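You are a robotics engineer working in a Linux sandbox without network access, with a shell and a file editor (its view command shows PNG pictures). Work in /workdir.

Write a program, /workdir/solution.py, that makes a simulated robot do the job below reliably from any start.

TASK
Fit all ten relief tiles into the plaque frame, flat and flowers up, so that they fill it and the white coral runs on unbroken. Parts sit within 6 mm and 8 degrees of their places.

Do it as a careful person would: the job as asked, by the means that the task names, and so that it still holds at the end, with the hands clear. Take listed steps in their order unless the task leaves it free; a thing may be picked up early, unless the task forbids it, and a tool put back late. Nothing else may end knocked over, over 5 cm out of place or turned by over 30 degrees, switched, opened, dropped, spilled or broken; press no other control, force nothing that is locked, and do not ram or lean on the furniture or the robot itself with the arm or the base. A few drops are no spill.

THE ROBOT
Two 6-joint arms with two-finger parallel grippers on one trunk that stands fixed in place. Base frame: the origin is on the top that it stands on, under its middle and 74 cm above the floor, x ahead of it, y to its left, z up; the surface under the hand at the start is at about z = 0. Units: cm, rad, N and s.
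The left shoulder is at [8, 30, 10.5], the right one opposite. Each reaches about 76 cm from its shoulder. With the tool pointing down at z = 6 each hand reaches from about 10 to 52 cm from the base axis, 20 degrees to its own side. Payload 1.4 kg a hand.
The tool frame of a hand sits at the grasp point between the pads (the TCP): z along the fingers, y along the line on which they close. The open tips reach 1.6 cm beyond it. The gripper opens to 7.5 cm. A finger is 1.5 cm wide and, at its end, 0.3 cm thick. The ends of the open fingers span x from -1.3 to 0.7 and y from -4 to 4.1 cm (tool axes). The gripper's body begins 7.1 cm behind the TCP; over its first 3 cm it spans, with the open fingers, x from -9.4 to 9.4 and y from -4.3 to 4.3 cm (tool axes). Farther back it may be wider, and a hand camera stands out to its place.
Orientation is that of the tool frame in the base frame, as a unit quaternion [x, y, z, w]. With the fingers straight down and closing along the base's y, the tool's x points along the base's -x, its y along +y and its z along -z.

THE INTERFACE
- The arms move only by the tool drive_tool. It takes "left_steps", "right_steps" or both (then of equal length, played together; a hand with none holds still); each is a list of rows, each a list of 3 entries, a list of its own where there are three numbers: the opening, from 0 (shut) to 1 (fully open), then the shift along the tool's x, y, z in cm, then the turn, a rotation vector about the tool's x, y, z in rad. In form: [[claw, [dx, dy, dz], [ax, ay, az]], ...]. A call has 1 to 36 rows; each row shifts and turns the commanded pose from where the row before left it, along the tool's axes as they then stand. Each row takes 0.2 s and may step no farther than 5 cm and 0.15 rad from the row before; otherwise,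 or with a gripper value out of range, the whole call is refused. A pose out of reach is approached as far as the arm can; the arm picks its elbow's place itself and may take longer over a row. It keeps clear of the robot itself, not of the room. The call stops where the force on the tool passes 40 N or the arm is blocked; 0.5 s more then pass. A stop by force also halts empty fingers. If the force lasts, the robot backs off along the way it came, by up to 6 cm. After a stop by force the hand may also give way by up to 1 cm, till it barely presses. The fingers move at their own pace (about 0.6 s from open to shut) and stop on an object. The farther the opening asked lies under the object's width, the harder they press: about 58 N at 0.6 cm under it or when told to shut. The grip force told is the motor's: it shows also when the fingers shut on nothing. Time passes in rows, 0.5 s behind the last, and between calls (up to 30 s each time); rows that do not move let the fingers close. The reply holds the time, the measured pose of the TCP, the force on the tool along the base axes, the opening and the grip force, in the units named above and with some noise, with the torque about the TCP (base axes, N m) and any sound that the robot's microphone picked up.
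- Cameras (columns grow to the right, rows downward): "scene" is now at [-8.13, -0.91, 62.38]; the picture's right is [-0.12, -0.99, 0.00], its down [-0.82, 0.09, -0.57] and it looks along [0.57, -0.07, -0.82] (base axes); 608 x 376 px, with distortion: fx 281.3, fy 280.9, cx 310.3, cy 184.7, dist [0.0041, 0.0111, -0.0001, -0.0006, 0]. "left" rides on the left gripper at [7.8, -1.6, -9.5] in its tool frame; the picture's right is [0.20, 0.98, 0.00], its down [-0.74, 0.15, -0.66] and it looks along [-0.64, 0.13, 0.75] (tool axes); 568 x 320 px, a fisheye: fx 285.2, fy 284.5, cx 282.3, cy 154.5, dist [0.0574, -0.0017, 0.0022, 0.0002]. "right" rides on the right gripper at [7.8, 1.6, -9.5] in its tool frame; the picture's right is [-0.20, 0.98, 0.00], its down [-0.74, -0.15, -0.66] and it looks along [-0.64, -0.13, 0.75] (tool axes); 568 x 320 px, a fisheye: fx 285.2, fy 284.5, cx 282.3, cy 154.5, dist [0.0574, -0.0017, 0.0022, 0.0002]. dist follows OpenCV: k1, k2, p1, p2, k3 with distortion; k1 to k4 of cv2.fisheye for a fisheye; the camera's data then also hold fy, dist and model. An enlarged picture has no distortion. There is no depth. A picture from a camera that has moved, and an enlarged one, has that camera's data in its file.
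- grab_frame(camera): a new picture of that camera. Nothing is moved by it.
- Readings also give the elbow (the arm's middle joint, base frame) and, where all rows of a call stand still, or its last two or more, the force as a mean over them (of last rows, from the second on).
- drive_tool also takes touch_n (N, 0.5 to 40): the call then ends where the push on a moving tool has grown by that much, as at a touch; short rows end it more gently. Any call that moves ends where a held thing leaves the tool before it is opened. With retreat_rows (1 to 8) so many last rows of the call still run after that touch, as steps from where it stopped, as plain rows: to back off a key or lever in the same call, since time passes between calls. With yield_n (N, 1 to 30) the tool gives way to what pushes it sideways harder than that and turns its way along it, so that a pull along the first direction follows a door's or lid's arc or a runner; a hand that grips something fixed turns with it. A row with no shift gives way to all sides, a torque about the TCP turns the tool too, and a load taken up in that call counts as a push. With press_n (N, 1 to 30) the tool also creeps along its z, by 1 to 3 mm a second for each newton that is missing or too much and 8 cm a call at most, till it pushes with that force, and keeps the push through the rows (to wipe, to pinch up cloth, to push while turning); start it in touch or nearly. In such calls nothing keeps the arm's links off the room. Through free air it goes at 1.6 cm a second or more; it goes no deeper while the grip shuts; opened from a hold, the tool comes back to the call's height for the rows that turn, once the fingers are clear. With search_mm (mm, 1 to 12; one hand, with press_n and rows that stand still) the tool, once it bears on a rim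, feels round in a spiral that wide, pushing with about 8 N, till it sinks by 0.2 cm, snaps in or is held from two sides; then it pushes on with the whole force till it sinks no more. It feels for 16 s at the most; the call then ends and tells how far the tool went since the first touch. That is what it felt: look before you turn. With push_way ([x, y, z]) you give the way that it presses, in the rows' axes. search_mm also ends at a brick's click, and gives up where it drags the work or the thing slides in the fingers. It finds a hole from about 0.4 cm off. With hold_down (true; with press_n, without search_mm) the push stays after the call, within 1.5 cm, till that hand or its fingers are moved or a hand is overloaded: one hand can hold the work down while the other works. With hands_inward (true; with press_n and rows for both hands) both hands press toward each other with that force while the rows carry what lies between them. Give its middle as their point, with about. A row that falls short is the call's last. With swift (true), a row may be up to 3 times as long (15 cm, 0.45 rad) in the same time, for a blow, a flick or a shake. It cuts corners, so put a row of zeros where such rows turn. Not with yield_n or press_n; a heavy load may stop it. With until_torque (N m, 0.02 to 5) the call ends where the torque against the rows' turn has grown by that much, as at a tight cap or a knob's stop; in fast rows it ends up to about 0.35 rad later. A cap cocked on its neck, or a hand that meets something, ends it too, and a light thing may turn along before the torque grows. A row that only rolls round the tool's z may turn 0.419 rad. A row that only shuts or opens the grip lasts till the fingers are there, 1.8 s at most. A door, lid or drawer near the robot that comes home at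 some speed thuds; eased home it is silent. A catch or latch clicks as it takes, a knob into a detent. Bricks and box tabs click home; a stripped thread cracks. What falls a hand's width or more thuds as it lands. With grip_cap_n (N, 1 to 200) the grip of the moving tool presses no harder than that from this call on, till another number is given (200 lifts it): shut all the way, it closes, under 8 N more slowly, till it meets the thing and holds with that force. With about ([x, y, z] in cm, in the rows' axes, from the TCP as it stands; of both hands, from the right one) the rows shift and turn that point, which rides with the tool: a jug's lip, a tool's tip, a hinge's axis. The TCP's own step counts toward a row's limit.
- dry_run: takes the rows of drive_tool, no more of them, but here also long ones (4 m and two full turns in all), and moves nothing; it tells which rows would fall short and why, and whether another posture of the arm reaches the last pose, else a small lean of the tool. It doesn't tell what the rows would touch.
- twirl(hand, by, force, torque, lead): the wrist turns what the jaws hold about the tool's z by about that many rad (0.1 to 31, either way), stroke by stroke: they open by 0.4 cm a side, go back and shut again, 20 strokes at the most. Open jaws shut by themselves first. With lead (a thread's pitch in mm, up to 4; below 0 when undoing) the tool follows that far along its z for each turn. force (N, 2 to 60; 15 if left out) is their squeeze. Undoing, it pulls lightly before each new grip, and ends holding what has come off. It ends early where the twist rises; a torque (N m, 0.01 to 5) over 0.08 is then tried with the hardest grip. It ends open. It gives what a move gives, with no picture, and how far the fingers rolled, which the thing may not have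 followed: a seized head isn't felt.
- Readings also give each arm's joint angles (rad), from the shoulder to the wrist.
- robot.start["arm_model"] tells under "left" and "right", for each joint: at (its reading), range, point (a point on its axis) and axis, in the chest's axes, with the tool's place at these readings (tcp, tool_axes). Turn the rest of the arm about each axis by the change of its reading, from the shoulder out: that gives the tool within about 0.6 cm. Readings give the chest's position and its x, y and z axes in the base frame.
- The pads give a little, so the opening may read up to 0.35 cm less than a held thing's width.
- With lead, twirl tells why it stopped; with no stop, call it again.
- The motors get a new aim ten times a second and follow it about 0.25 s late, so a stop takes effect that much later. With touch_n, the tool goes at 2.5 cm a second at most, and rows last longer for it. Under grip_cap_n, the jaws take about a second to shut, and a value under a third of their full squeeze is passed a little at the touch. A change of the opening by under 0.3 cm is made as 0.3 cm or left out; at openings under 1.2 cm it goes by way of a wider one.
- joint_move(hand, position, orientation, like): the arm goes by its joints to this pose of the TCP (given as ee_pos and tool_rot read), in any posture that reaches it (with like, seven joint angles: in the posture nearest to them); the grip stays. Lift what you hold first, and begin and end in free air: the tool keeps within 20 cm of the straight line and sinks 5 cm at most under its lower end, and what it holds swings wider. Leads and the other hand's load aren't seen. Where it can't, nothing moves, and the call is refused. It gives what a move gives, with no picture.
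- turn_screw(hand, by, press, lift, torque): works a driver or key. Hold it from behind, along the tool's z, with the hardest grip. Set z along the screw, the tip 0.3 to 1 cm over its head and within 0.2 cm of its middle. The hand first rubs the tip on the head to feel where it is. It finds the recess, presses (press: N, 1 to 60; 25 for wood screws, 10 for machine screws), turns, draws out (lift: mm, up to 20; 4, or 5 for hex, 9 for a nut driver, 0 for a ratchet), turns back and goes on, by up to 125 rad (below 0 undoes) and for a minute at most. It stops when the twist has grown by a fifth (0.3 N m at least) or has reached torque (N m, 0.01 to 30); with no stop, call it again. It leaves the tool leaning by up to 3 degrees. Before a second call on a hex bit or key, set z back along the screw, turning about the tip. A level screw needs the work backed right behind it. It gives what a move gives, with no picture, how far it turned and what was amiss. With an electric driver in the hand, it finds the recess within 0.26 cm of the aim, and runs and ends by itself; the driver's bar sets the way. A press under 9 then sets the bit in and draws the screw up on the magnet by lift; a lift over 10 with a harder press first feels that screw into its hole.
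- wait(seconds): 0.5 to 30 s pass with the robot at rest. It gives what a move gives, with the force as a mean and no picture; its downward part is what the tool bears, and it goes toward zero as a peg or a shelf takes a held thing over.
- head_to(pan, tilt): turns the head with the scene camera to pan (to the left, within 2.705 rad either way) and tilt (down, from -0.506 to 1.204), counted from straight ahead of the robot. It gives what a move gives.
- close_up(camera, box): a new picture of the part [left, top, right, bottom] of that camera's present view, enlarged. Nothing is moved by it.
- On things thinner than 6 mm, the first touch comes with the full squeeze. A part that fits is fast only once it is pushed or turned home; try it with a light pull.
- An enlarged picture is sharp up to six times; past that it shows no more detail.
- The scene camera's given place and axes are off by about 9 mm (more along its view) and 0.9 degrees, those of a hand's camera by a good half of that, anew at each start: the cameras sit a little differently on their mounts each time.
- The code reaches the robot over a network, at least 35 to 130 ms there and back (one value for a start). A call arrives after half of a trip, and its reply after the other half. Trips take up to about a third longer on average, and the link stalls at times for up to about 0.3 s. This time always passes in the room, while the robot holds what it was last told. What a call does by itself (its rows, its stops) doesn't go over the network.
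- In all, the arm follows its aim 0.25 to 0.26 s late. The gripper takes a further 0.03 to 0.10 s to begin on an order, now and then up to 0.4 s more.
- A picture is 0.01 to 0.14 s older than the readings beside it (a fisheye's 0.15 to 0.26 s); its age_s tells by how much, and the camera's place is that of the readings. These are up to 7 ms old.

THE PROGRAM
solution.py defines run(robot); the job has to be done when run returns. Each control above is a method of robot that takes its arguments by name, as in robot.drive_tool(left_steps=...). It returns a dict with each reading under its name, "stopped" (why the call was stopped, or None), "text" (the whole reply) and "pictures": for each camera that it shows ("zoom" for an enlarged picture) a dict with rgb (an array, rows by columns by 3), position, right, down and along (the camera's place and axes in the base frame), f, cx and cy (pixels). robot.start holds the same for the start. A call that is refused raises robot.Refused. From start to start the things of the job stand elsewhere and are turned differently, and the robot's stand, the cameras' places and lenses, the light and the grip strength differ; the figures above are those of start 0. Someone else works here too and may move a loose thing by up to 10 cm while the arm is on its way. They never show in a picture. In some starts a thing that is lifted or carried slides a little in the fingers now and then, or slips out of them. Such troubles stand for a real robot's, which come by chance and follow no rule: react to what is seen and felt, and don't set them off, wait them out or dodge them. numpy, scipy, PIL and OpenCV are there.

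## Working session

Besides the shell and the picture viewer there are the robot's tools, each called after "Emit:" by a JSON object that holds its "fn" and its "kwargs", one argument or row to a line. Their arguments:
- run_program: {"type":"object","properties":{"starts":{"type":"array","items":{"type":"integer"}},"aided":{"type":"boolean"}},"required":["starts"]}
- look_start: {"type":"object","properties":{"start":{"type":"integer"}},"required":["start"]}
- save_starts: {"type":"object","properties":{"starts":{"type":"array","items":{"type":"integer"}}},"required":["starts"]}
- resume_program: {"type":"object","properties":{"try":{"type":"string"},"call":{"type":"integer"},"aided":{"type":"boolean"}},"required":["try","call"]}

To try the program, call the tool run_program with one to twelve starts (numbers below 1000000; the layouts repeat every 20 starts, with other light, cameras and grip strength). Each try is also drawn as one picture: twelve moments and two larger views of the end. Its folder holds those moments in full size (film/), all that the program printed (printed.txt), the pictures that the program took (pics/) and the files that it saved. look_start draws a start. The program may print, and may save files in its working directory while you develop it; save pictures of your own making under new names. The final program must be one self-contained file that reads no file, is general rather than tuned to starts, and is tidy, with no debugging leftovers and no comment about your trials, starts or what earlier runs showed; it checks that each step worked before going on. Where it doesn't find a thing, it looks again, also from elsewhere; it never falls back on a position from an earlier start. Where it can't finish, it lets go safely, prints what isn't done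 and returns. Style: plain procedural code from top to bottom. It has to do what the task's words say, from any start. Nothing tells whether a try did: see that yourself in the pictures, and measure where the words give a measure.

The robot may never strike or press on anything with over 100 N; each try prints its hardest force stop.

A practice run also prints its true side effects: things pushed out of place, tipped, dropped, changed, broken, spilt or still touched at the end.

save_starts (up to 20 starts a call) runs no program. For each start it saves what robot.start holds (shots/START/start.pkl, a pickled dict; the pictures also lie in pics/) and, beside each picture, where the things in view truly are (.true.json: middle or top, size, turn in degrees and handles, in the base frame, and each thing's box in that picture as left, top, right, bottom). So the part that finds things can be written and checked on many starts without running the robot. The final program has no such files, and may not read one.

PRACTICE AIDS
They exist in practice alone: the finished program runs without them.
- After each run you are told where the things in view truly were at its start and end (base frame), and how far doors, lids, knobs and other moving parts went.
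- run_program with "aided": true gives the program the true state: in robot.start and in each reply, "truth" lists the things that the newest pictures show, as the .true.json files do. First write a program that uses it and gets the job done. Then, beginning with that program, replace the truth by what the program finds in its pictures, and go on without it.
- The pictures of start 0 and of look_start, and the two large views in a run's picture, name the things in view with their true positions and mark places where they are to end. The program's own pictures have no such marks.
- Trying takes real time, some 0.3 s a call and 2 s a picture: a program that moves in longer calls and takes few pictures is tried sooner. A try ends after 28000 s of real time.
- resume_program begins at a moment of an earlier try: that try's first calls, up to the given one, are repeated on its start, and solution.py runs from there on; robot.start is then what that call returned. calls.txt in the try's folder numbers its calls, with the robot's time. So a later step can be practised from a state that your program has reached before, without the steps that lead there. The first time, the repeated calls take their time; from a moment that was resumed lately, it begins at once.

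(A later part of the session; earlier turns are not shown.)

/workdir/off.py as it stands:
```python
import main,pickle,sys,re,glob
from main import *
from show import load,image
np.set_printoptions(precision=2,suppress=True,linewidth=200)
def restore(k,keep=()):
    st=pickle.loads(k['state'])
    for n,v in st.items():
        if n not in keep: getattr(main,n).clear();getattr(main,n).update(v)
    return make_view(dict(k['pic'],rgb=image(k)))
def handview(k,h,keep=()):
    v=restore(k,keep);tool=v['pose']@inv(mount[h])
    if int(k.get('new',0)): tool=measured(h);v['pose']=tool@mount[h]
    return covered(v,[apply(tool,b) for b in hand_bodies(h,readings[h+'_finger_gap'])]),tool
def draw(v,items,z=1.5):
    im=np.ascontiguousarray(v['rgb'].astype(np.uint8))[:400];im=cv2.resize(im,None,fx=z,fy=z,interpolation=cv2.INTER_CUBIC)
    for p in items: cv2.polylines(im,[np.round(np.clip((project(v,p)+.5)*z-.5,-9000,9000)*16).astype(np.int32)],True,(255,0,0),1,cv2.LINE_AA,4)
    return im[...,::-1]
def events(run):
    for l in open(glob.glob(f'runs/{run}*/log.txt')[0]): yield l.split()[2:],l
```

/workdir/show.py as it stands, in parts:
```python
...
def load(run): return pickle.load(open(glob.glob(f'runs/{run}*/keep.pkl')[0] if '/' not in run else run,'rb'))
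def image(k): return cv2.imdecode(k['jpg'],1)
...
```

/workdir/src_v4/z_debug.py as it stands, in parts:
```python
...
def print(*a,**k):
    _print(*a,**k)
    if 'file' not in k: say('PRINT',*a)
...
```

```bash
cd /workdir && grep -n "identify\|survey\|lookdown\|pickout" runs/018_start22/log.txt | cut -c1-190 | head -90
```

```text
12:  55.6 c30   identify p12 [ 23.6  -27.95] 0.98 6 [ 23.76 -28.32   1.14   1.49  96.52]
13:  55.6 c30   identify p12 [ 23.6  -27.95] 0.00 None None
14:  55.6 c31   identify p13 [ 48.25 -22.07] 0.87 9 [ 47.23 -22.12   2.38   1.79 -86.52]
15:  55.6 c31   identify p13 [ 48.25 -22.07] 0.00 None None
16:  55.6 c32   identify p14 [ 31.34 -13.61] 0.83 7 [  30.68  -13.37    2.14    1.61 -133.04]
17:  55.6 c32   identify p14 [ 31.34 -13.61] 0.00 None None
18:  55.6 c33   identify p15 [19.35 -3.62] 0.74 5 [18.88 -3.81  2.9   1.15 39.1 ]
19:  55.6 c33   identify p15 [19.35 -3.62] 0.00 None None
20:  55.6 c34   identify p16 [53.32  1.04] 0.96 8 [ 52.39   1.02   2.56   1.04 -38.78]
21:  55.6 c34   identify p16 [53.32  1.04] 0.00 None None
22:  55.6 c35   identify p17 [51.81 33.56] 0.91 4 [ 50.08  32.52   3.14   1.63 -97.73]
23:  55.6 c35   identify p17 [51.81 33.56] 0.00 None None
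24:  55.6 c36   identify p18 [21.01 44.  ] 0.96 1 [  19.8    41.74    4.04    1.   -114.7 ]
25:  55.6 c36   identify p18 [21.01 44.  ] 0.00 None None
26:  55.6 c37   identify p19 [34.29 49.78] 0.89 2 [ 33.02  47.82   3.48   1.45 -65.81]
27:  55.6 c37   identify p19 [34.29 49.78] 0.00 None None
28:  55.6 c38   identify p20 [17.87 63.1 ] 0.89 0 [  17.19   59.98    3.78    0.97 -104.19]
29:  55.6 c38   identify p20 [17.87 63.1 ] 0.00 None None
30:  55.6 c44 survey [0, 1, 2, 4, 5, 6, 7, 8, 9] [] [] [ 31.46  18.52   1.63   4.17 -90.48]
33: 110.8 c48   identify p23 [19.8  41.74] 0.91 1 [  19.89   37.55    2.56    4.25 -111.81]
74: 145.0 c85   identify p34 [ 30.68 -13.37] 0.86 7 [  30.49  -14.95    2.98    4.14 -131.03]
126: 185.2 c130   identify p48 [18.88 -3.81] 0.77 5 [18.64 -6.28  3.19  4.68 41.76]
172: 229.6 c173   identify p60 [50.08 32.52] 0.94 4 [ 49.09  29.23   1.53   3.69 -95.56]
242: 339.2 c256   identify p82 [25.43 -9.33] 0.97 8 [ 25.25 -11.45   3.26   5.72 -57.05]
291: 376.4 c298   identify p95 [33.02 47.82] 0.92 2 [ 33.29  43.73   2.56   3.64 -62.85]
335: 413.4 c337   identify p107 [17.19 59.98] 0.86 0 [  17.94   55.84    2.73    3.61 -101.5 ]
456: 543.8 c460   identify p140 [ 23.76 -28.32] 0.99 6 [ 24.54 -30.4    0.26   3.23  96.6 ]
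506: 602.3 c517   identify p157 [41.51 20.87] 0.00 None None
507: 602.3 c517 survey [] [0, 1, 2, 4, 5, 6, 7, 8, 9] [array([41.51, 20.87,  1.3 ])] [ 31.46  18.52   1.63   4.17 -90.48]
508: 621.0 c521 lookdown [41.51 20.87  1.3 ] left []
509: 621.0 c521   identify p158 [41.51 20.87] 0.00 None None
510: 634.7 c525 lookdown [ 24.  -48.    1.3] right []
511: 634.7 c525   identify p159 [ 24. -48.] 0.00 None None
512: 638.2 c528 lookdown [ 24.  -24.    1.3] right []
513: 638.2 c528   identify p160 [ 24. -24.] 0.00 None None
514: 643.3 c531 lookdown [24.   0.   1.3] right []
515: 643.3 c531   identify p161 [24.  0.] 0.00 None None
516: 661.3 c536 lookdown [24.  24.   1.3] left []
517: 661.3 c536   identify p162 [24. 24.] 0.00 None None
518: 664.7 c539 lookdown [24.  48.   1.3] left []
519: 664.7 c539   identify p163 [24. 48.] 0.00 None None
520: 676.8 c543 lookdown [ 46.  -48.    1.3] right []
521: 676.8 c543   identify p164 [ 46. -48.] 0.00 None None
522: 680.3 c546 lookdown [ 46.  -24.    1.3] right []
523: 680.3 c546   identify p165 [ 46. -24.] 0.00 None None
524: 700.2 c551 lookdown [46.   0.   1.3] left []
525: 700.2 c551   identify p166 [46.  0.] 0.00 None None
526: 703.5 c554 lookdown [46.  24.   1.3] left []
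527: 703.5 c554   identify p167 [46. 24.] 0.00 None None
528: 707.2 c557 lookdown [46.  48.   1.3] left []
529: 707.2 c557   identify p168 [46. 48.] 0.00 None None
558: 714.0 c572   identify p174 [41.78 12.21] 0.06 3 [ 39.5    8.09   2.08  20.71 -88.48]
559: 714.0 c573   identify p175 [40.76 27.62] 0.00 None None
560: 714.0 c573 survey [] [0, 1, 2, 4, 5, 6, 7, 8, 9] [array([41.78, 12.21,  1.3 ]), array([40.76, 27.62,  1.3 ])] [ 30.76  18.51   3.07   0.93 -90.8 ]
561: 737.5 c577 lookdown [41.78 12.21  1.3 ] left []
562: 737.5 c577   identify p176 [41.78 12.21] 0.25 3 [ 32.19   0.53  -2.52  24.88 177.33]
563: 741.0 c580 lookdown [40.76 27.62  1.3 ] left []
564: 741.0 c580   identify p177 [40.76 27.62] 0.00 None None
565: 754.3 c584 lookdown [ 24.  -48.    1.3] right []
566: 754.3 c584   identify p178 [ 24. -48.] 0.00 None None
567: 757.7 c587 lookdown [ 24.  -24.    1.3] right []
568: 757.7 c587   identify p179 [ 24. -24.] 0.00 None None
569: 762.9 c590 lookdown [24.   0.   1.3] right []
570: 762.9 c590   identify p180 [24.  0.] 0.00 None None
571: 780.8 c595 lookdown [24.  24.   1.3] left []
572: 780.8 c595   identify p181 [24. 24.] 0.00 None None
573: 784.3 c598 lookdown [24.  48.   1.3] left []
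574: 784.3 c598   identify p182 [24. 48.] 0.00 None None
575: 796.3 c602 lookdown [ 46.  -48.    1.3] right []
576: 796.3 c602   identify p183 [ 46. -48.] 0.00 None None
577: 799.7 c605 lookdown [ 46.  -24.    1.3] right []
578: 799.7 c605   identify p184 [ 46. -24.] 0.00 None None
579: 819.6 c610 lookdown [46.   0.   1.3] left []
580: 819.6 c610   identify p185 [46.  0.] 0.00 None None
581: 822.9 c613 lookdown [46.  24.   1.3] left []
582: 822.9 c613   identify p186 [46. 24.] 0.00 None None
583: 826.5 c616 lookdown [46.  48.   1.3] left []
584: 826.5 c616   identify p187 [46. 48.] 0.00 None None
```

```bash
cd /workdir && cat crop.py show.py idf.py; grep -n "PRINT" runs/018_*/log.txt | cut -c1-120; grep -n "STOP" runs/018_*/log.txt | grep -v "as much as was asked\|held thing left" | cut -c1-220
```

```text
import sys,cv2,numpy as np
from show import load,image
K=load(sys.argv[1]);x0,y0,x1,y1=map(int,sys.argv[2].split(','));n=int(sys.argv[3]);ims=[];z=1850/n/(x1-x0)
for a in sys.argv[4:]:
    k=K[int(a.rstrip('n'))-1];M=np.array([[z,0,-x0*z],[0,z,-y0*z]]);im=cv2.warpAffine(image(k)[...,::-1],M,(int(z*(x1-x0)),int(z*(y1-y0))),flags=cv2.INTER_CUBIC)
    if not a.endswith('n'):
        for p in k['draw'][-1:]: cv2.polylines(im,[np.round(np.clip((p-(x0,y0))*z,-9000,9000)*16).astype(np.int32)],True,(0,0,255),1,cv2.LINE_AA,4)
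    cv2.putText(im,a,(5,18),0,.6,(255,255,255),2);ims.append(im)
while len(ims)%n: ims.append(ims[0]*0)
cv2.imwrite('pics/a.png',np.vstack([np.hstack(ims[i:i+n]) for i in range(0,len(ims),n)]))
import sys,pickle,cv2,numpy as np,glob
def load(run): return pickle.load(open(glob.glob(f'runs/{run}*/keep.pkl')[0] if '/' not in run else run,'rb'))
def image(k): return cv2.imdecode(k['jpg'],1)
if __name__=='__main__':
    K=load(sys.argv[1]);z=float(sys.argv[2]);ims=[]
    for a in sys.argv[3:]:
        k=K[int(a.rstrip('n'))-1];im=image(k)[:600,:,::-1];im=cv2.resize(im,None,fx=z,fy=z,interpolation=cv2.INTER_CUBIC)
        if not a.endswith('n'):
            for p in k['draw']: cv2.polylines(im,[np.round(np.clip((p+.5)*z-.5,-9000,9000)*16).astype(np.int32)],True,(0,0,255),1,cv2.LINE_AA,4)
        cv2.putText(im,a,(5,18),0,.6,(255,255,255),2);c=np.zeros((int(600*z)+1,int(852*z)+1,3),np.uint8);c[:im.shape[0],:im.shape[1]]=im;ims.append(c)
    n=max(1,int(1850/ims[0].shape[1]));n=min(n,len(ims))
    while len(ims)%n: ims.append(ims[0]*0)
    cv2.imwrite('pics/a.png',np.vstack([np.hstack(ims[i:i+n]) for i in range(0,len(ims),n)]))
from dbg import *
import time
cv2.setNumThreads(1)
out=[]
for run in sys.argv[1:]:
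    K=load(run)
    for w,l in events(run):
        if w and w[0]=='identify':
            i=int(w[1][1:]);k=K[i-1];v=restore(k)
            a=re.findall(r'\[([^\]]*)\]',l);p=np.array(a[0].split(),float);m=re.search(r'\] ([\d.]+) (\w+)',l);os_,ot=float(m[1]),m[2]
            if ot=='None' or int(ot) in seated: continue
            old=np.array(a[1].split(),float)
            if seated and near_opening(plaque['scene'],old[:3],1) or os_<.45: continue
            scene=v['pose'][2,3]>45
            if scene: plane=pose(at=(*p,1.3));span=6;fr=plaque['scene']
            else:
                h=min(SIDE,key=lambda h:norm(measured(h)[:3,3]-v['pose'][:3,3]));v,_=handview(k,h)
                if int(ot) not in loose: continue
                plane=pose(at=loose[int(ot)][:3,3]);span=14;fr=plaque.get(h,plaque['scene'])
                if run=='016_start11': coral.pop(5,None)
            t0=time.time();F=[]
            for f in identify(v,plane,span,fr):
                F.append(f)
                if not scene and f[1]==int(ot): break
            dt=time.time()-t0;s,t,wh=next((f for f in F if f[1]==int(ot)),(0,None,None))
            d=norm(wh[:3,3]-old[:3]) if wh is not None else -1
            out.append((scene,os_,s,dt))
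            if d>1 or s<0.65 or scene and len(F)>1: print(run,i,'scene' if scene else 'hand','old',ot,os_,'d %.1f'%d,[(round(float(f[0]),2),f[1],f[2][:3,3].round(1).tolist()) for f in F],'%.1fs'%dt)
R=np.array(out)
for s in (0,1): m=R[:,0]==s;print(s,m.sum(),np.percentile(R[m,1],[0,10,50]),np.percentile(R[m,2],[0,10,50]),R[m,3].mean())
runs/018_start20/log.txt:133: 203.9 c134 PRINT Tile 5: stopped in row 8 (right hand): the held thing left the tool; the 
runs/018_start20/log.txt:412: 568.9 c429 PRINT Tile 9: stopped in row 9 (right hand): the held thing left the tool; the 
runs/018_start20/log.txt:540: 723.9 c567 PRINT Tile 3: stopped in row 9 (left hand): the held thing left the tool; the c
runs/018_start20/log.txt:611: 775.3 c614 PRINT All ten tiles lie flat in their places.
runs/018_start21/log.txt:582: 792.6 c586 PRINT All ten tiles lie flat in their places.
runs/018_start22/log.txt:585: 833.5 c617 PRINT Not done: tiles [3] are not in their places.
runs/018_start23/log.txt:268: 461.7 c311 PRINT Tile 8: the tile has been moved.
runs/018_start23/log.txt:586: 755.7 c591 PRINT All ten tiles lie flat in their places.
runs/018_start24/log.txt:523: 669.3 c493 PRINT All ten tiles lie flat in their places.
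runs/018_start25/log.txt:565: 711.1 c564 PRINT All ten tiles lie flat in their places.
runs/018_start27/log.txt:558: 719.0 c543 PRINT All ten tiles lie flat in their places.
runs/018_start28/log.txt:274: 457.4 c319 PRINT Tile 8: stopped in row 11 (left hand): the held thing left the tool; the 
runs/018_start28/log.txt:609: 786.3 c632 PRINT All ten tiles lie flat in their places.
runs/018_start29/log.txt:286: 382.6 c296 PRINT Tile 8: the tile does not lie flat in its place.
runs/018_start29/log.txt:556: 673.2 c536 PRINT All ten tiles lie flat in their places.
runs/018_start30/log.txt:621: 787.3 c633 PRINT All ten tiles lie flat in their places.
runs/018_start34/log.txt:160: 282.8 c182 PRINT Tile 5: the fingers missed the flower.
runs/018_start34/log.txt:175: 302.8 c197 PRINT Tile 5: the fingers missed the flower.
runs/018_start34/log.txt:186: 324.5 c210 PRINT Tile 5: the fingers missed the flower.
runs/018_start34/log.txt:201: 343.8 c227 PRINT Tile 5: stopped in row 1 (right hand): the held thing left the tool; the 
runs/018_start34/log.txt:468: 706.7 c503 PRINT Tile 9: stopped in row 3 (right hand): the held thing left the tool; the 
runs/018_start34/log.txt:493: 747.9 c534 PRINT Tile 9: stopped in row 6 (right hand): the held thing left the tool; the 
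runs/018_start34/log.txt:638: 932.0 c666 PRINT All ten tiles lie flat in their places.
runs/018_start38/log.txt:82: 161.0 c89 PRINT Tile 7: the tile is not where it was seen.
runs/018_start38/log.txt:640: 902.0 c674 PRINT All ten tiles lie flat in their places.
```

```bash
cd /workdir && python3 show.py 018_start22 1.05 11n 21n 22n 168n && cat dbg.py
```

```text
from off import *
def pnp(k,v,t,j=0):
    Km=np.array([[v['f'],0,v['centre'][0]],[0,v['f'],v['centre'][1]],[0,0,1]])
    _,r,p=cv2.solvePnP(SHAPES[t],k['draw'][j],Km,None,flags=cv2.SOLVEPNP_SQPNP);return v['pose']@pose(r.ravel(),p.ravel())
def dots(k,v,items,size=(900,600),box=None):
    """items: (where, edges)"""
    P=[project(v,apply(w,e[:,:3])) for w,e in items];A=np.concatenate(P);A=A[(A>0).all(1)&(A<np.array(v['hidden'].shape[::-1])).all(1)]
    lo,hi=(A.min(0)-6,A.max(0)+6) if box is None else (np.array(box[:2]),np.array(box[2:]));z=min(np.array(size)/(hi-lo))
    im=cv2.warpAffine(image(k)[...,::-1],np.array([[z,0,-lo[0]*z],[0,z,-lo[1]*z]]),size,flags=cv2.INTER_CUBIC)
    for (w,e),p in zip(items,P):
        q,n,s=find_edges(v,w,e,2);m=np.sum((q-p)*n,1)
        for a,b,c,d in zip(p,q,s,m):
            col=(0,0,0) if not c else (0,255,0) if abs(d)<.5 else (0,0,255)
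            cv2.circle(im,tuple(np.round((a-lo)*z*16).astype(int).tolist()),20,col,-1,cv2.LINE_AA,4)
            if c: cv2.line(im,tuple(np.round((a-lo)*z*16).astype(int).tolist()),tuple(np.round((b-lo)*z*16).astype(int).tolist()),col,1,cv2.LINE_AA,4)
    cv2.putText(im,str(k['id']),(5,20),0,.7,(255,255,255),2)
    return im
def sheet(ims,n=2):
    while len(ims)%n: ims.append(ims[0]*0)
    cv2.imwrite('pics/a.png',np.vstack([np.hstack(ims[i:i+n]) for i in range(0,len(ims),n)]))
```

View /workdir/pics/a.png

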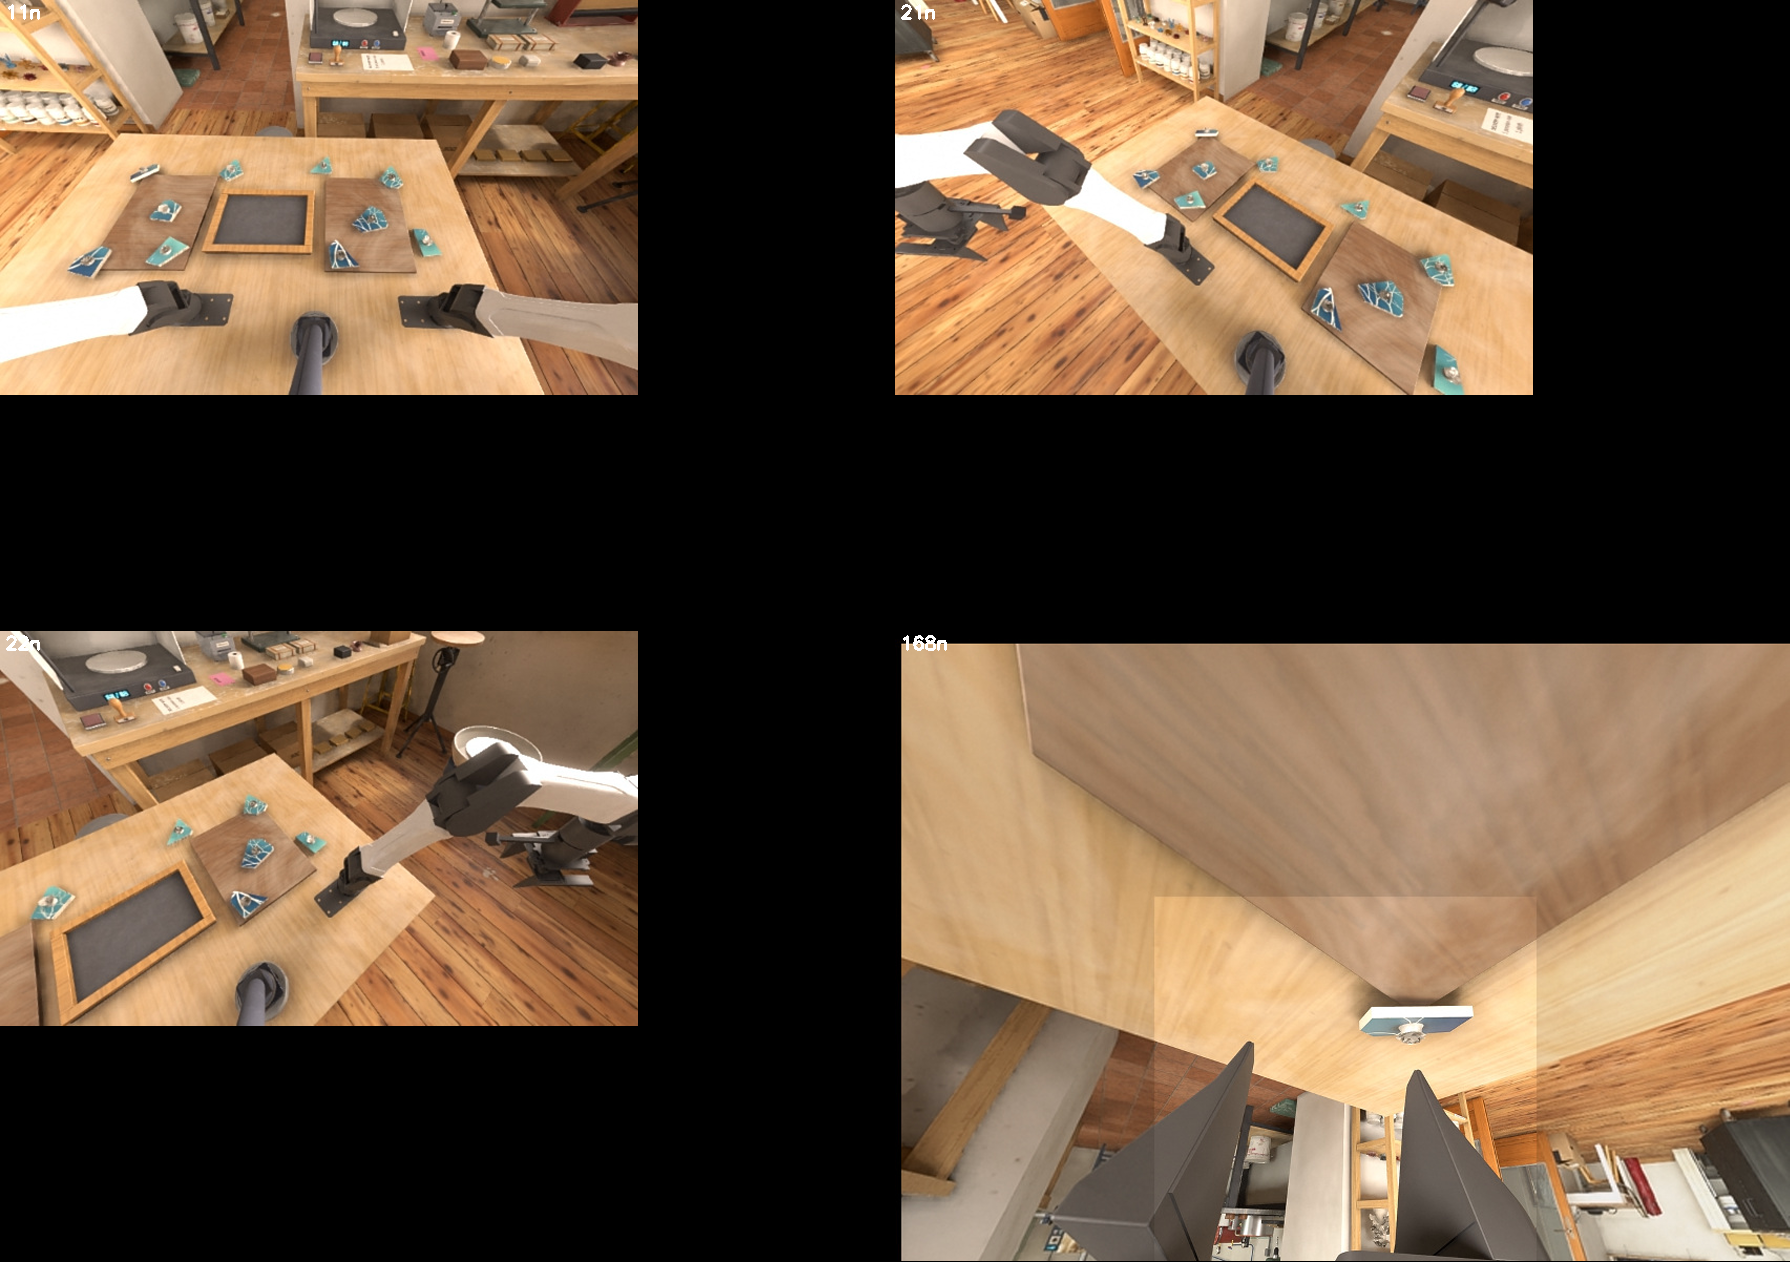

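```bash
cd /workdir && sed -n 143,215p runs/018_start34/log.txt | cut -c1-185
```

```text
 258.7 c167     lie 7 off [ 0.03 -0.03  0.04] z -0.00..0.05 entry [ 0.45  0.13 -0.14] clear 0.04 of 0.21
 258.7 c167   judge left 7 p58 share 0.86/1 OK
 258.7 c167 SEATED 7 1:[ 0.08  0.02 -0.14] 7:[ 0.12 -0.03  0.03]
 260.6 c168 choose 5 ['left', 'right'] 0 cost 0.40 right lean -5 q [ 0.04  0.    2.21  1.    0.04 -0.44] None tile [ 25.73 -26.8    1.31   0.76  77.25]
 275.1 c172     refit 5 p59 0.02 [-1.31  0.13  2.64 -0.55  0.83  0.37]
 275.1 c172   identify p59 [ 25.73 -26.8 ] 0.98 6 [ 18.98 -37.97   1.42  10.74 103.92]
 275.1 c172   identify p59 [ 25.73 -26.8 ] 0.78 5 [ 24.04 -26.69   2.23   3.32  77.75]
 275.1 c172   sight 5 p59 share 0.98/38 [ 24.04 -26.69   2.23   3.32  77.75] in tips [ 0.28 -0.61  6.98] F [2.0, -0.8, 0.7] 114
 275.1 c172 choose 5 ['right'] 0 cost 0.45 right lean -5 q [ 0.03 -0.12  2.28  1.01  0.07 -0.41] None tile [ 24.04 -26.69   2.23   3.32  77.75]
 277.6 c173     steer 1 err [ 0.18  0.09 -0.05  0.35 -0.21  0.21] trail [ 0.12  0.08  0.07  0.47 -0.05  0.32]
 277.6 c175     refit 5 p60 0.79 [-0.01 -0.17  0.08 -0.34  0.43 -0.17]
 277.6 c175   sight 5 p60 share 0.79/6 [ 24.03 -26.86   2.32   2.77  77.57] in tips [-1.25  0.03  3.36] F [2.9, 0.1, 0.7] 114
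 279.5 c176     steer 1 err [-0.12  0.02 -0.17 -0.21 -0.31  0.02] trail [ 0.    0.1  -0.1   0.26 -0.37  0.34]
 279.5 c178     refit 5 p61 0.77 [-0.11 -0.03 -0.02 -0.03  0.44 -0.1 ]
 280.7 c179     steer 1 err [ 0.05 -0.08  0.03 -0.29 -0.09 -0.32] trail [ 0.05  0.02 -0.07 -0.03 -0.45  0.02]
 280.7 c181     refit 5 p62 0.80 [ 0.    0.09  0.01  0.3  -0.25  0.42]
 282.8 c182   STOP right stopped in row 1 (right hand): the held thing left the tool; the commanded pose is now the [-0.39  0.11  0.17  0.    0.02  0.  ] [ 0.02 -0.11  2.27  1.02  0.06 
 282.8 c182 PRINT Tile 5: the fingers missed the flower.
 286.2 c184 choose 5 ['left', 'right'] 0 cost 0.62 right lean -5 q [ 0.49 -0.39  2.48  1.01 -0.08  1.57] None tile [ 23.93 -26.8    2.31   2.76  77.89]
 292.6 c187     refit 5 p63 -0.11 [ 0.42  1.06 -2.42 -1.08 -0.09 -0.51]
 292.6 c187   identify p63 [ 23.93 -26.8 ] 0.94 6 [ 20.64 -39.06   1.5   11.47 104.02]
 292.6 c187   identify p63 [ 23.93 -26.8 ] 0.81 5 [ 25.85 -27.74   2.51   1.93  77.31]
 292.6 c187   sight 5 p63 share 0.94/38 [ 25.85 -27.74   2.51   1.93  77.31] in tips [ 0.26 -0.92  7.89] F [1.4, 0.4, 1.1] 114
 292.6 c187 choose 5 ['right'] 0 cost 0.59 right lean -5 q [ 0.39 -0.32  2.42  1.   -0.08  1.66] None tile [ 25.85 -27.74   2.51   1.93  77.31]
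 295.4 c188     steer 1 err [ 0.08 -0.14  0.05  0.02  0.02 -0.71] trail [ 0.06 -0.13  0.03 -0.38 -0.18  0.15]
 295.4 c190     refit 5 p64 0.82 [-0.11 -0.3  -0.06  0.23  0.01 -0.27]
 295.4 c190   sight 5 p64 share 0.82/6 [ 25.74 -28.04   2.45   2.08  77.04] in tips [-0.77  0.23  3.44] F [-1.1, 0.2, -0.3] 114
 296.7 c191     steer 1 err [-0.11  0.07  0.01  0.41 -0.06 -0.06] trail [-0.05 -0.06  0.04  0.03 -0.24  0.1 ]
 296.7 c193     refit 5 p65 0.84 [-0.01 -0.02 -0.    0.19  0.2  -0.01]
 296.7 c193   sight 5 p65 share 0.84/6 [ 25.73 -28.05   2.44   2.11  77.02] in tips [-1.25  0.06  3.38] F [1.7, 0.6, 0.3] 114
 298.6 c194     steer 1 err [ 0.03  0.11 -0.14  0.29  0.06 -0.08] trail [-0.01  0.05 -0.1   0.32 -0.18  0.02]
 298.6 c196     refit 5 p66 0.78 [-0.13  0.07 -0.   -0.07 -0.34  0.3 ]
 302.8 c197 PRINT Tile 5: the fingers missed the flower.
 306.2 c199 choose 5 ['left', 'right'] 0 cost 0.68 right lean 10 q [ 0.03 -0.29  2.37  1.02 -0.15 -1.47] None tile [ 25.6  -27.99   2.44   2.27  77.33]
 315.9 c203     refit 5 p67 -0.02 [-0.45 -0.65 -2.05 -0.89 -1.87 -0.38]
 315.9 c203   identify p67 [ 25.6  -27.99] 0.82 5 [ 25.46 -25.74   2.28   3.02  76.99]
 315.9 c203   sight 5 p67 share 0.82/22 [ 25.46 -25.74   2.28   3.02  76.99] in tips [ 2.84 -0.13  7.79] F [-2.0, 0.1, -2.0] 114
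 315.9 c203 choose 5 ['right'] 0 cost 0.69 right lean 10 q [ 0.14 -0.29  2.37  1.02 -0.15 -1.59] None tile [ 25.46 -25.74   2.28   3.02  76.99]
 318.4 c204     steer 1 err [ 0.08 -0.19  0.05 -0.11 -0.05  0.24] trail [ 0.01 -0.14 -0.01 -0.23 -0.07  0.09]
 318.4 c206     refit 5 p68 0.83 [-0.24  0.18 -0.03 -0.11  0.03  0.38]
 318.4 c206   sight 5 p68 share 0.83/6 [ 25.22 -25.56   2.25   2.92  77.37] in tips [-0.17 -0.16  3.45] F [1.2, -0.6, 0.4] 114
 320.2 c207     steer 1 err [-0.08  0.04 -0.04  0.21 -0.25  0.25] trail [-0.07 -0.1  -0.04 -0.02 -0.33  0.33]
 320.2 c209     refit 5 p69 0.62 [-0.07 -0.11  0.01  0.02  0.17  0.07]
 324.5 c210 PRINT Tile 5: the fingers missed the flower.
 327.9 c212 choose 5 ['left', 'right'] 0 cost 0.71 right lean -5 q [ 0.06 -0.05  2.22  1.02  0.07 -0.45] None tile [ 25.16 -25.67   2.26   2.82  77.44]
 331.3 c215     refit 5 p70 0.14 [ 0.11 -0.99 -0.72  2.79  2.39 -2.23]
 331.3 c215   identify p70 [ 25.16 -25.67] 0.98 6 [ 18.99 -38.02   1.42  10.65 103.67]
 331.3 c215   identify p70 [ 25.16 -25.67] 0.78 5 [ 24.71 -27.01   2.25   2.87  74.81]
 331.3 c215   sight 5 p70 share 0.98/38 [ 24.71 -27.01   2.25   2.87  74.81] in tips [-1.3  -1.59  7.72] F [-2.0, 0.2, -0.9] 114
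 331.3 c215 choose 5 ['right'] 0 cost 0.74 right lean -5 q [ 0.   -0.09  2.25  1.02  0.07 -0.44] None tile [ 24.71 -27.01   2.25   2.87  74.81]
 334.8 c217     steer 2 err [ 0.01  0.07  0.01 -0.2   0.21  0.46] trail [ 0.18 -0.03 -0.04 -0.26 -0.21  0.22]
 334.8 c219     refit 5 p71 0.79 [-0.04 -0.11  0.04 -0.16 -0.12  0.06]
 334.8 c219   sight 5 p71 share 0.79/6 [ 24.67 -27.12   2.29   2.88  74.88] in tips [-1.06 -0.07  3.35] F [2.3, 0.2, 1.1] 114
 336.7 c220     steer 1 err [-0.07  0.08 -0.01  0.02  0.25  0.28] trail [ 0.1   0.04 -0.06 -0.24  0.04  0.5 ]
 336.7 c222     refit 5 p72 0.77 [-0.1  -0.03  0.01 -0.18  0.25  0.05]
 342.7 c226   held 5 p73 share 0.76/1 moved [ 0.18  0.08 -0.1   0.6   0.56  0.9 ] gap 2.61 23.0 F [1.0, 0.9, -1.7]
 342.7 c226 seat 5 right [ 1.18  0.74  1.15  1.24 -0.07  1.81]
 343.8 c227   STOP right stopped in row 1 (right hand): the held thing left the tool; the commanded pose is now the [ -4.09 -37.78  -0.02  -0.08  -0.1    2.85] [ 1.18  0.69  0.99  1.4  
 343.8 c227 PRINT Tile 5: stopped in row 1 (right hand): the held thing left the tool; the commanded pose is now the measured one.
 345.2 c228 choose 5 ['left', 'right'] 0 cost 0.98 right lean 10 q [ 0.1  -0.28  2.34  1.12 -0.18 -1.76] None tile [ 24.92 -27.17   3.     0.    75.09]
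 349.0 c231     refit 5 p74 -0.12 [ 0.22 -0.14 -0.01  0.03  1.64  0.46]
 349.0 c231   identify p74 [ 24.92 -27.17] 0.82 5 [ 26.2  -26.37   2.15   2.67  30.03]
 349.0 c231   sight 5 p74 share 0.83/22 [ 26.2  -26.37   2.15   2.67  30.03] in tips [1.58 1.08 8.58] F [0.1, -0.1, -0.9] 114
 349.0 c231 choose 5 ['right'] 0 cost 0.97 right lean -5 q [-0.1  -0.15  2.32  0.98  0.11 -1.12] None tile [ 26.2  -26.37   2.15   2.67  30.03]
 353.2 c233     steer 2 err [-0.1  -0.07  0.05  0.14 -0.53  0.05] trail [ 0.01  0.1   0.03  0.44 -0.32  0.48]
 353.2 c235     refit 5 p75 0.66 [-0.69 -0.43  0.28 -0.45 -0.76  0.34]
 353.2 c235   identify p75 [ 26.2  -26.37] 0.65 5 [ 25.51 -26.81   2.41   2.94  30.4 ]
 353.2 c235   sight 5 p75 share 0.76/118 [ 25.51 -26.8    2.43   3.14  30.41] in tips [-1.36 -0.85  3.02] F [-1.5, -0.4, -1.5] 114
 356.1 c236     steer 1 err [-0.12 -0.07 -0.04 -0.3   0.55 -0.24] trail [-0.11  0.02 -0.02  0.13  0.23  0.26]
 356.1 c238     refit 5 p76 0.78 [ 0.01 -0.17  0.02 -0.56  0.15 -0.37]
 356.1 c238   sight 5 p76 share 0.78/6 [ 25.52 -26.97   2.44   2.84  30.06] in tips [-1.36 -0.25  3.39] F [1.8, 0.3, 1.0] 114
 359.0 c240     steer 2 err [ 0.07  0.02  0.1   0.17 -0.04 -0.13] trail [ 0.19 -0.11 -0.08 -0.41 -0.25 -0.39]
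 359.0 c242     refit 5 p77 0.79 [-0.09  0.01 -0.04  0.15  0.06  0.32]
```

```bash
cd /workdir && sed -n 72,100p runs/018_start38/log.txt | cut -c1-185; echo; sed -n 276,296p runs/018_start29/log.txt | cut -c1-185
```

```text
 138.4 c82     lie 1 off [-0.03 -0.03 -0.2 ] z 0.14..0.21 entry [ 0.22 -0.22  0.  ] clear 0.03 of 0.30
 138.4 c82     lie 1 off [ 0.02  0.05 -0.2 ] z -0.03..0.04 entry [ 0.22 -0.22  0.  ] clear 0.02 of 0.30
 138.4 c82   home left 1 p33 share 0.94/1 True
 138.4 c82     lie 1 off [-0.03 -0.03 -0.2 ] z 0.14..0.21 entry [ 0.22 -0.22  0.  ] clear 0.03 of 0.30
 138.4 c82   judge left 1 p33 share 0.94/1 OK
 138.4 c82 SEATED 1 1:[ 0.08 -0.09 -0.31]
 140.3 c83 choose 7 ['left', 'right'] 0 cost 1.42 right lean -10 q [ 0.34  0.15  2.24  0.7  -0.17  1.87] None tile [  36.63  -26.82   -1.34    0.25 -133.72]
 161.0 c89     refit 7 p34 -0.19 [ 0.11 -0.89  2.3  -1.1   0.12  2.13]
 161.0 c89   identify p34 [ 36.63 -26.82] 0.82 6 [ 23.43 -40.72   1.73   1.33  70.24]
 161.0 c89   identify p34 [ 36.63 -26.82] 0.39 7 [  35.53  -25.98    2.23    7.13 -137.93]
 161.0 c89 PRINT Tile 7: the tile is not where it was seen.
 176.7 c96   identify p36 [ 23.11 -39.46] 0.99 6 [ 24.82 -41.68  -1.84   0.41  72.06]
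 176.7 c96   identify p36 [ 23.11 -39.46] 0.00 None None
 176.7 c97   identify p37 [ 34.85 -25.73] 0.85 7 [  36.63  -26.82   -1.34    0.25 -133.71]
 176.7 c97   identify p37 [ 34.85 -25.73] 0.00 None None
 176.7 c98   identify p38 [ 54.32 -25.26] 0.91 9 [ 57.77 -26.55  -1.71   7.71 133.87]
 176.7 c98   identify p38 [ 54.32 -25.26] 0.00 None None
 176.7 c99   identify p39 [ 23.52 -16.39] 0.75 5 [ 24.84 -16.94  -0.38   0.6   38.41]
 176.7 c99   identify p39 [ 23.52 -16.39] 0.00 None None
 176.7 c100   identify p40 [ 52.72 -12.59] 0.96 8 [ 55.09 -13.09  -0.93  16.16 -74.56]
 176.7 c100   identify p40 [ 52.72 -12.59] 0.00 None None
 176.7 c101   identify p41 [52.82 -1.03] 0.91 4 [ 56.    -1.18  -1.36   0.39 111.15]
 176.7 c101   identify p41 [52.82 -1.03] 0.00 None None
 176.7 c102   identify p42 [55.86 27.61] 0.95 3 [ 59.69  29.1   -2.1    0.24 150.48]
 176.7 c102   identify p42 [55.86 27.61] 0.00 None None
 176.7 c103   identify p43 [37.68 33.11] 0.91 2 [ 39.78  34.43  -1.27   0.7  -66.43]
 176.7 c103   identify p43 [37.68 33.11] 0.00 None None
 176.7 c104   identify p44 [26.78 40.55] 0.88 0 [27.89 41.57 -0.7   0.53 77.32]
 176.7 c104   identify p44 [26.78 40.55] 0.00 None None

 375.5 c289     lie 8 off [-0.07  0.06 -0.05] z 0.23..0.27 entry [ 0.24 -0.22  0.  ] clear 0.01 of 0.30
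 377.5 c290     press 0
 377.5 c292   held 8 p90 share 0.97/1 moved [ 0.   -0.   -0.   -0.16  0.02 -0.07] gap 2.76 23.0 F [0.0, 0.6, 0.1]
 377.5 c292   plaque p90 right 0.64/7 [29.53 10.79  2.1 ] [0.63 0.35 0.94] 1:0.81 7:0.71 5:0.50 4:0.66
 377.5 c292     lie 8 off [-0.02  0.07 -0.06] z 0.15..0.20 entry [ 0.24 -0.22  0.  ] clear 0.01 of 0.30
 382.6 c296   plaque p91 right 0.68/3 [29.5  10.78  2.07] [0.65 0.26 0.87] 1:0.77 7:0.65 5:0.49 4:0.77 8:0.94
 382.6 c296     lie 8 off [-0.09  0.08  0.24] z -0.32..0.18 entry [ 0.21 -0.22  0.  ] clear -0.02 of 0.30
 382.6 c296     lie 8 off [-0.09  0.08  0.24] z -0.32..0.18 entry [ 0.21 -0.22  0.  ] clear -0.02 of 0.30
 382.6 c296   home right 8 p91 share 0.97/1 False
 382.6 c296   judge right 8 p91 share 0.97/1 NO
 382.6 c296 PRINT Tile 8: the tile does not lie flat in its place.
 384.6 c297 choose 8 ['left', 'right'] 0 cost 0.05 left lean 0 q [-0.5   0.52  1.54  1.12 -0.05  0.52] None tile [ 35.87  10.4    2.     3.65 -88.87]
 405.7 c303     refit 8 p92 0.23 [-0.56 -0.65  2.29  0.06  0.04  2.55]
 405.7 c303   plaque p92 left 0.69/3 [30.7  11.17  2.47] [ 2.88 -0.17  3.28] 1:0.79 7:0.75 5:0.44 4:0.77
 405.7 c303   pickout p92 [35.87 10.4   2.  ] 0.97 [ 36.93  10.93   2.77   3.42 -86.16]
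 405.7 c303   sight 8 p92 share 0.97/68 [ 36.93  10.93   2.77   3.42 -86.16] in tips [-2.38  0.98  7.15] F [-0.9, 1.6, 1.2] 1
 405.7 c303 choose 8 ['left'] 0 cost 0.14 left lean 0 q [-0.51  0.55  1.47  1.18  0.03  0.58] None tile [ 36.93  10.93   2.77   3.42 -86.16]
 405.7 c303   plaque p92 left 0.73/6 [30.7  11.17  2.46] [ 2.89 -0.18  3.29] 1:0.79 7:0.75 5:0.44 4:0.76
 405.7 c303     lie 8 off [ 0.02 -0.08  0.54] z 0.23..0.42 entry [ 0.2  -0.22  0.  ] clear 0.11 of 0.30
 405.7 c303     lie 8 off [0.02 0.03 0.54] z 0.01..0.20 entry [ 0.2  -0.22  0.  ] clear 0.00 of 0.30
 405.7 c303   home left 8 p92 share 0.97/69 True
```

```bash
cd /workdir && grep -h " tip " runs/018_*/log.txt | awk '{$1="";$2="";printf "%s;", $0} NR%4==0{print ""}'; head -12 runs/018_start34/log.txt | cut -c1-120; sed -n '180,183p;196,198p;209,211p' runs/018_start34/calls.txt | cut -c1-250; python3 crop.py 018_start34 90,120,390,370 4 62n 66n 69n 72n 73n 77n 78n 79n
```

```text
  tip left [ 1.11 -0.22 0.39];  tip right [-0.4 -0.49 2.59];  tip left [0.59 0.7 1.29];  tip right [ 0.26 -0.27 1.52];
  tip left [ 0.17 -0.43 0.84];  tip right [0.12 0.44 1.99];  tip left [0.09 0.38 1.92];  tip right [-0.13 -0.33 2. ];
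  tip left [0.66 0.28 1.11];  tip right [ 0.85 -0.11 1.24];  tip left [1.19 0.16 0.75];  tip right [ 0.8 -0.11 1. ];
  tip left [0.19 0.12 1.68];  tip right [ 1.03 -0.41 1.29];  tip left [-0.05 -0.02 2.17];  tip right [ 0.24 -0.11 1.8 ];
  tip left [-0.04 -0.29 0.96];  tip right [ 0.71 -0.27 1.94];  tip left [1.11 0.07 1.26];  tip right [ 0.89 -0.3 2.32];
  tip left [ 1.63 -0.13 0.38];  tip right [0.5 0. 1.7];  tip left [0.48 0.96 1.79];  tip right [ 1.11 -0.43 0.8 ];
   9.7 c4   tips 1 [1.55 0.05 0.38]
  11.8 c6   tips 2 [1.48 0.06 0.37]
  17.0 c8   tips 3 [ 1.64 -0.18  0.37]
  19.1 c10   tips 4 [ 1.63 -0.13  0.38]
  19.1 c10 tip left [ 1.63 -0.13  0.38]
  34.1 c14   tips 5 None
  37.6 c16   tips 6 None
  41.3 c18   tips 7 None
  44.8 c20   tips 8 None
  48.3 c22   tips 9 None
  52.9 c24   tips 10 None
  57.4 c26   tips 11 None
180 280.8 s close_up
181 280.9 s close_up
182 282.8 s drive_tool
183 284.2 s drive_tool
196 298.7 s close_up
197 302.8 s drive_tool
198 304.2 s drive_tool
209 320.4 s close_up
210 324.5 s drive_tool
211 325.9 s drive_tool
```

View /workdir/pics/a.png

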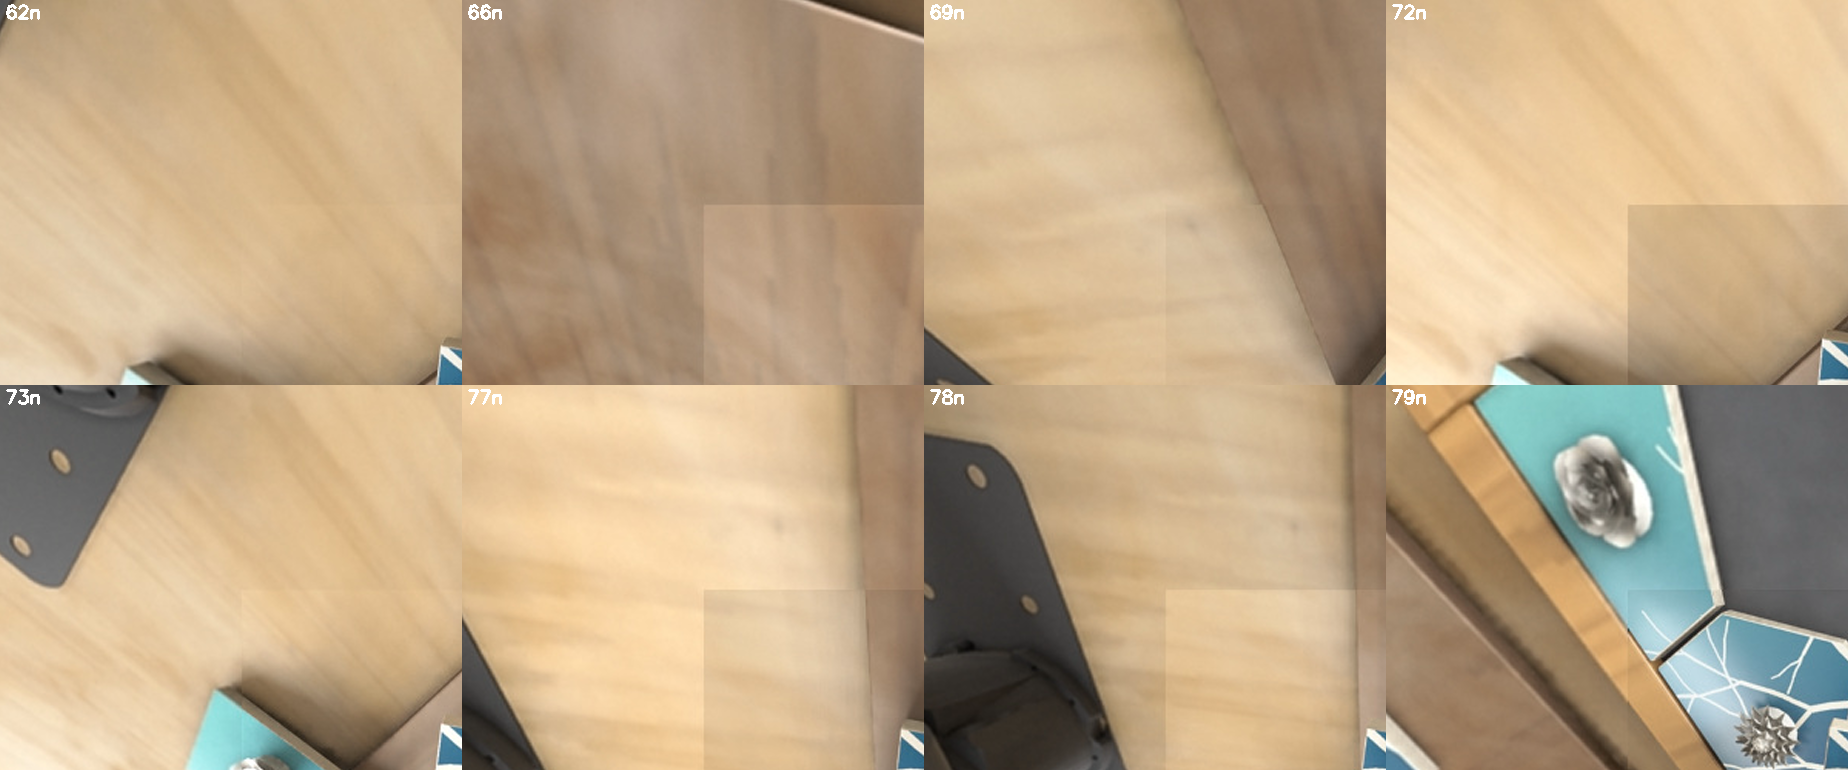

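```bash
cd /workdir && python3 - <<'E'
from show import *
K=load('018_start34');ims=[]
for i in (4,5,6,8,10,12):
    im=image(K[i-1])[...,::-1];print(im.shape);im=cv2.resize(im,(420,420));cv2.putText(im,str(i),(5,18),0,.6,(255,255,255),2);ims.append(im)
cv2.imwrite('pics/a.png',np.vstack([np.hstack(ims[:3]),np.hstack(ims[3:])]))
E
cat off.py | head -40; grep -c "tips .* None" runs/01[678]*/log.txt | tr '\n' ' '
```

```text
(568, 568, 3)
(568, 568, 3)
(568, 568, 3)
(568, 568, 3)
(568, 568, 3)
(568, 568, 3)
import main,pickle,sys,re,glob
from main import *
from show import load,image
np.set_printoptions(precision=2,suppress=True,linewidth=200)
def restore(k,keep=()):
    st=pickle.loads(k['state'])
    for n,v in st.items():
        if n not in keep: getattr(main,n).clear();getattr(main,n).update(v)
    return make_view(dict(k['pic'],rgb=image(k)))
def handview(k,h,keep=()):
    v=restore(k,keep);tool=v['pose']@inv(mount[h])
    if int(k.get('new',0)): tool=measured(h);v['pose']=tool@mount[h]
    return covered(v,[apply(tool,b) for b in hand_bodies(h,readings[h+'_finger_gap'])]),tool
def draw(v,items,z=1.5):
    im=np.ascontiguousarray(v['rgb'].astype(np.uint8))[:400];im=cv2.resize(im,None,fx=z,fy=z,interpolation=cv2.INTER_CUBIC)
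    for p in items: cv2.polylines(im,[np.round(np.clip((project(v,p)+.5)*z-.5,-9000,9000)*16).astype(np.int32)],True,(255,0,0),1,cv2.LINE_AA,4)
    return im[...,::-1]
def events(run):
    for l in open(glob.glob(f'runs/{run}*/log.txt')[0]): yield l.split()[2:],l
runs/016_start11/log.txt:0 runs/016_start12/log.txt:0 runs/016_start13/log.txt:2 runs/016_start6/log.txt:2 runs/017_start15/log.txt:0 runs/017_start16/log.txt:1 runs/017_start17/log.txt:3 runs/017_start19/log.txt:0 runs/018_start20/log.txt:2 runs/018_start21/log.txt:4 runs/018_start22/log.txt:0 runs/018_start23/log.txt:0 runs/018_start24/log.txt:1 runs/018_start25/log.txt:3 runs/018_start27/log.txt:0 runs/018_start28/log.txt:3 runs/018_start29/log.txt:0 runs/018_start30/log.txt:3 runs/018_start34/log.txt:8 runs/018_start38/log.txt:4 
```

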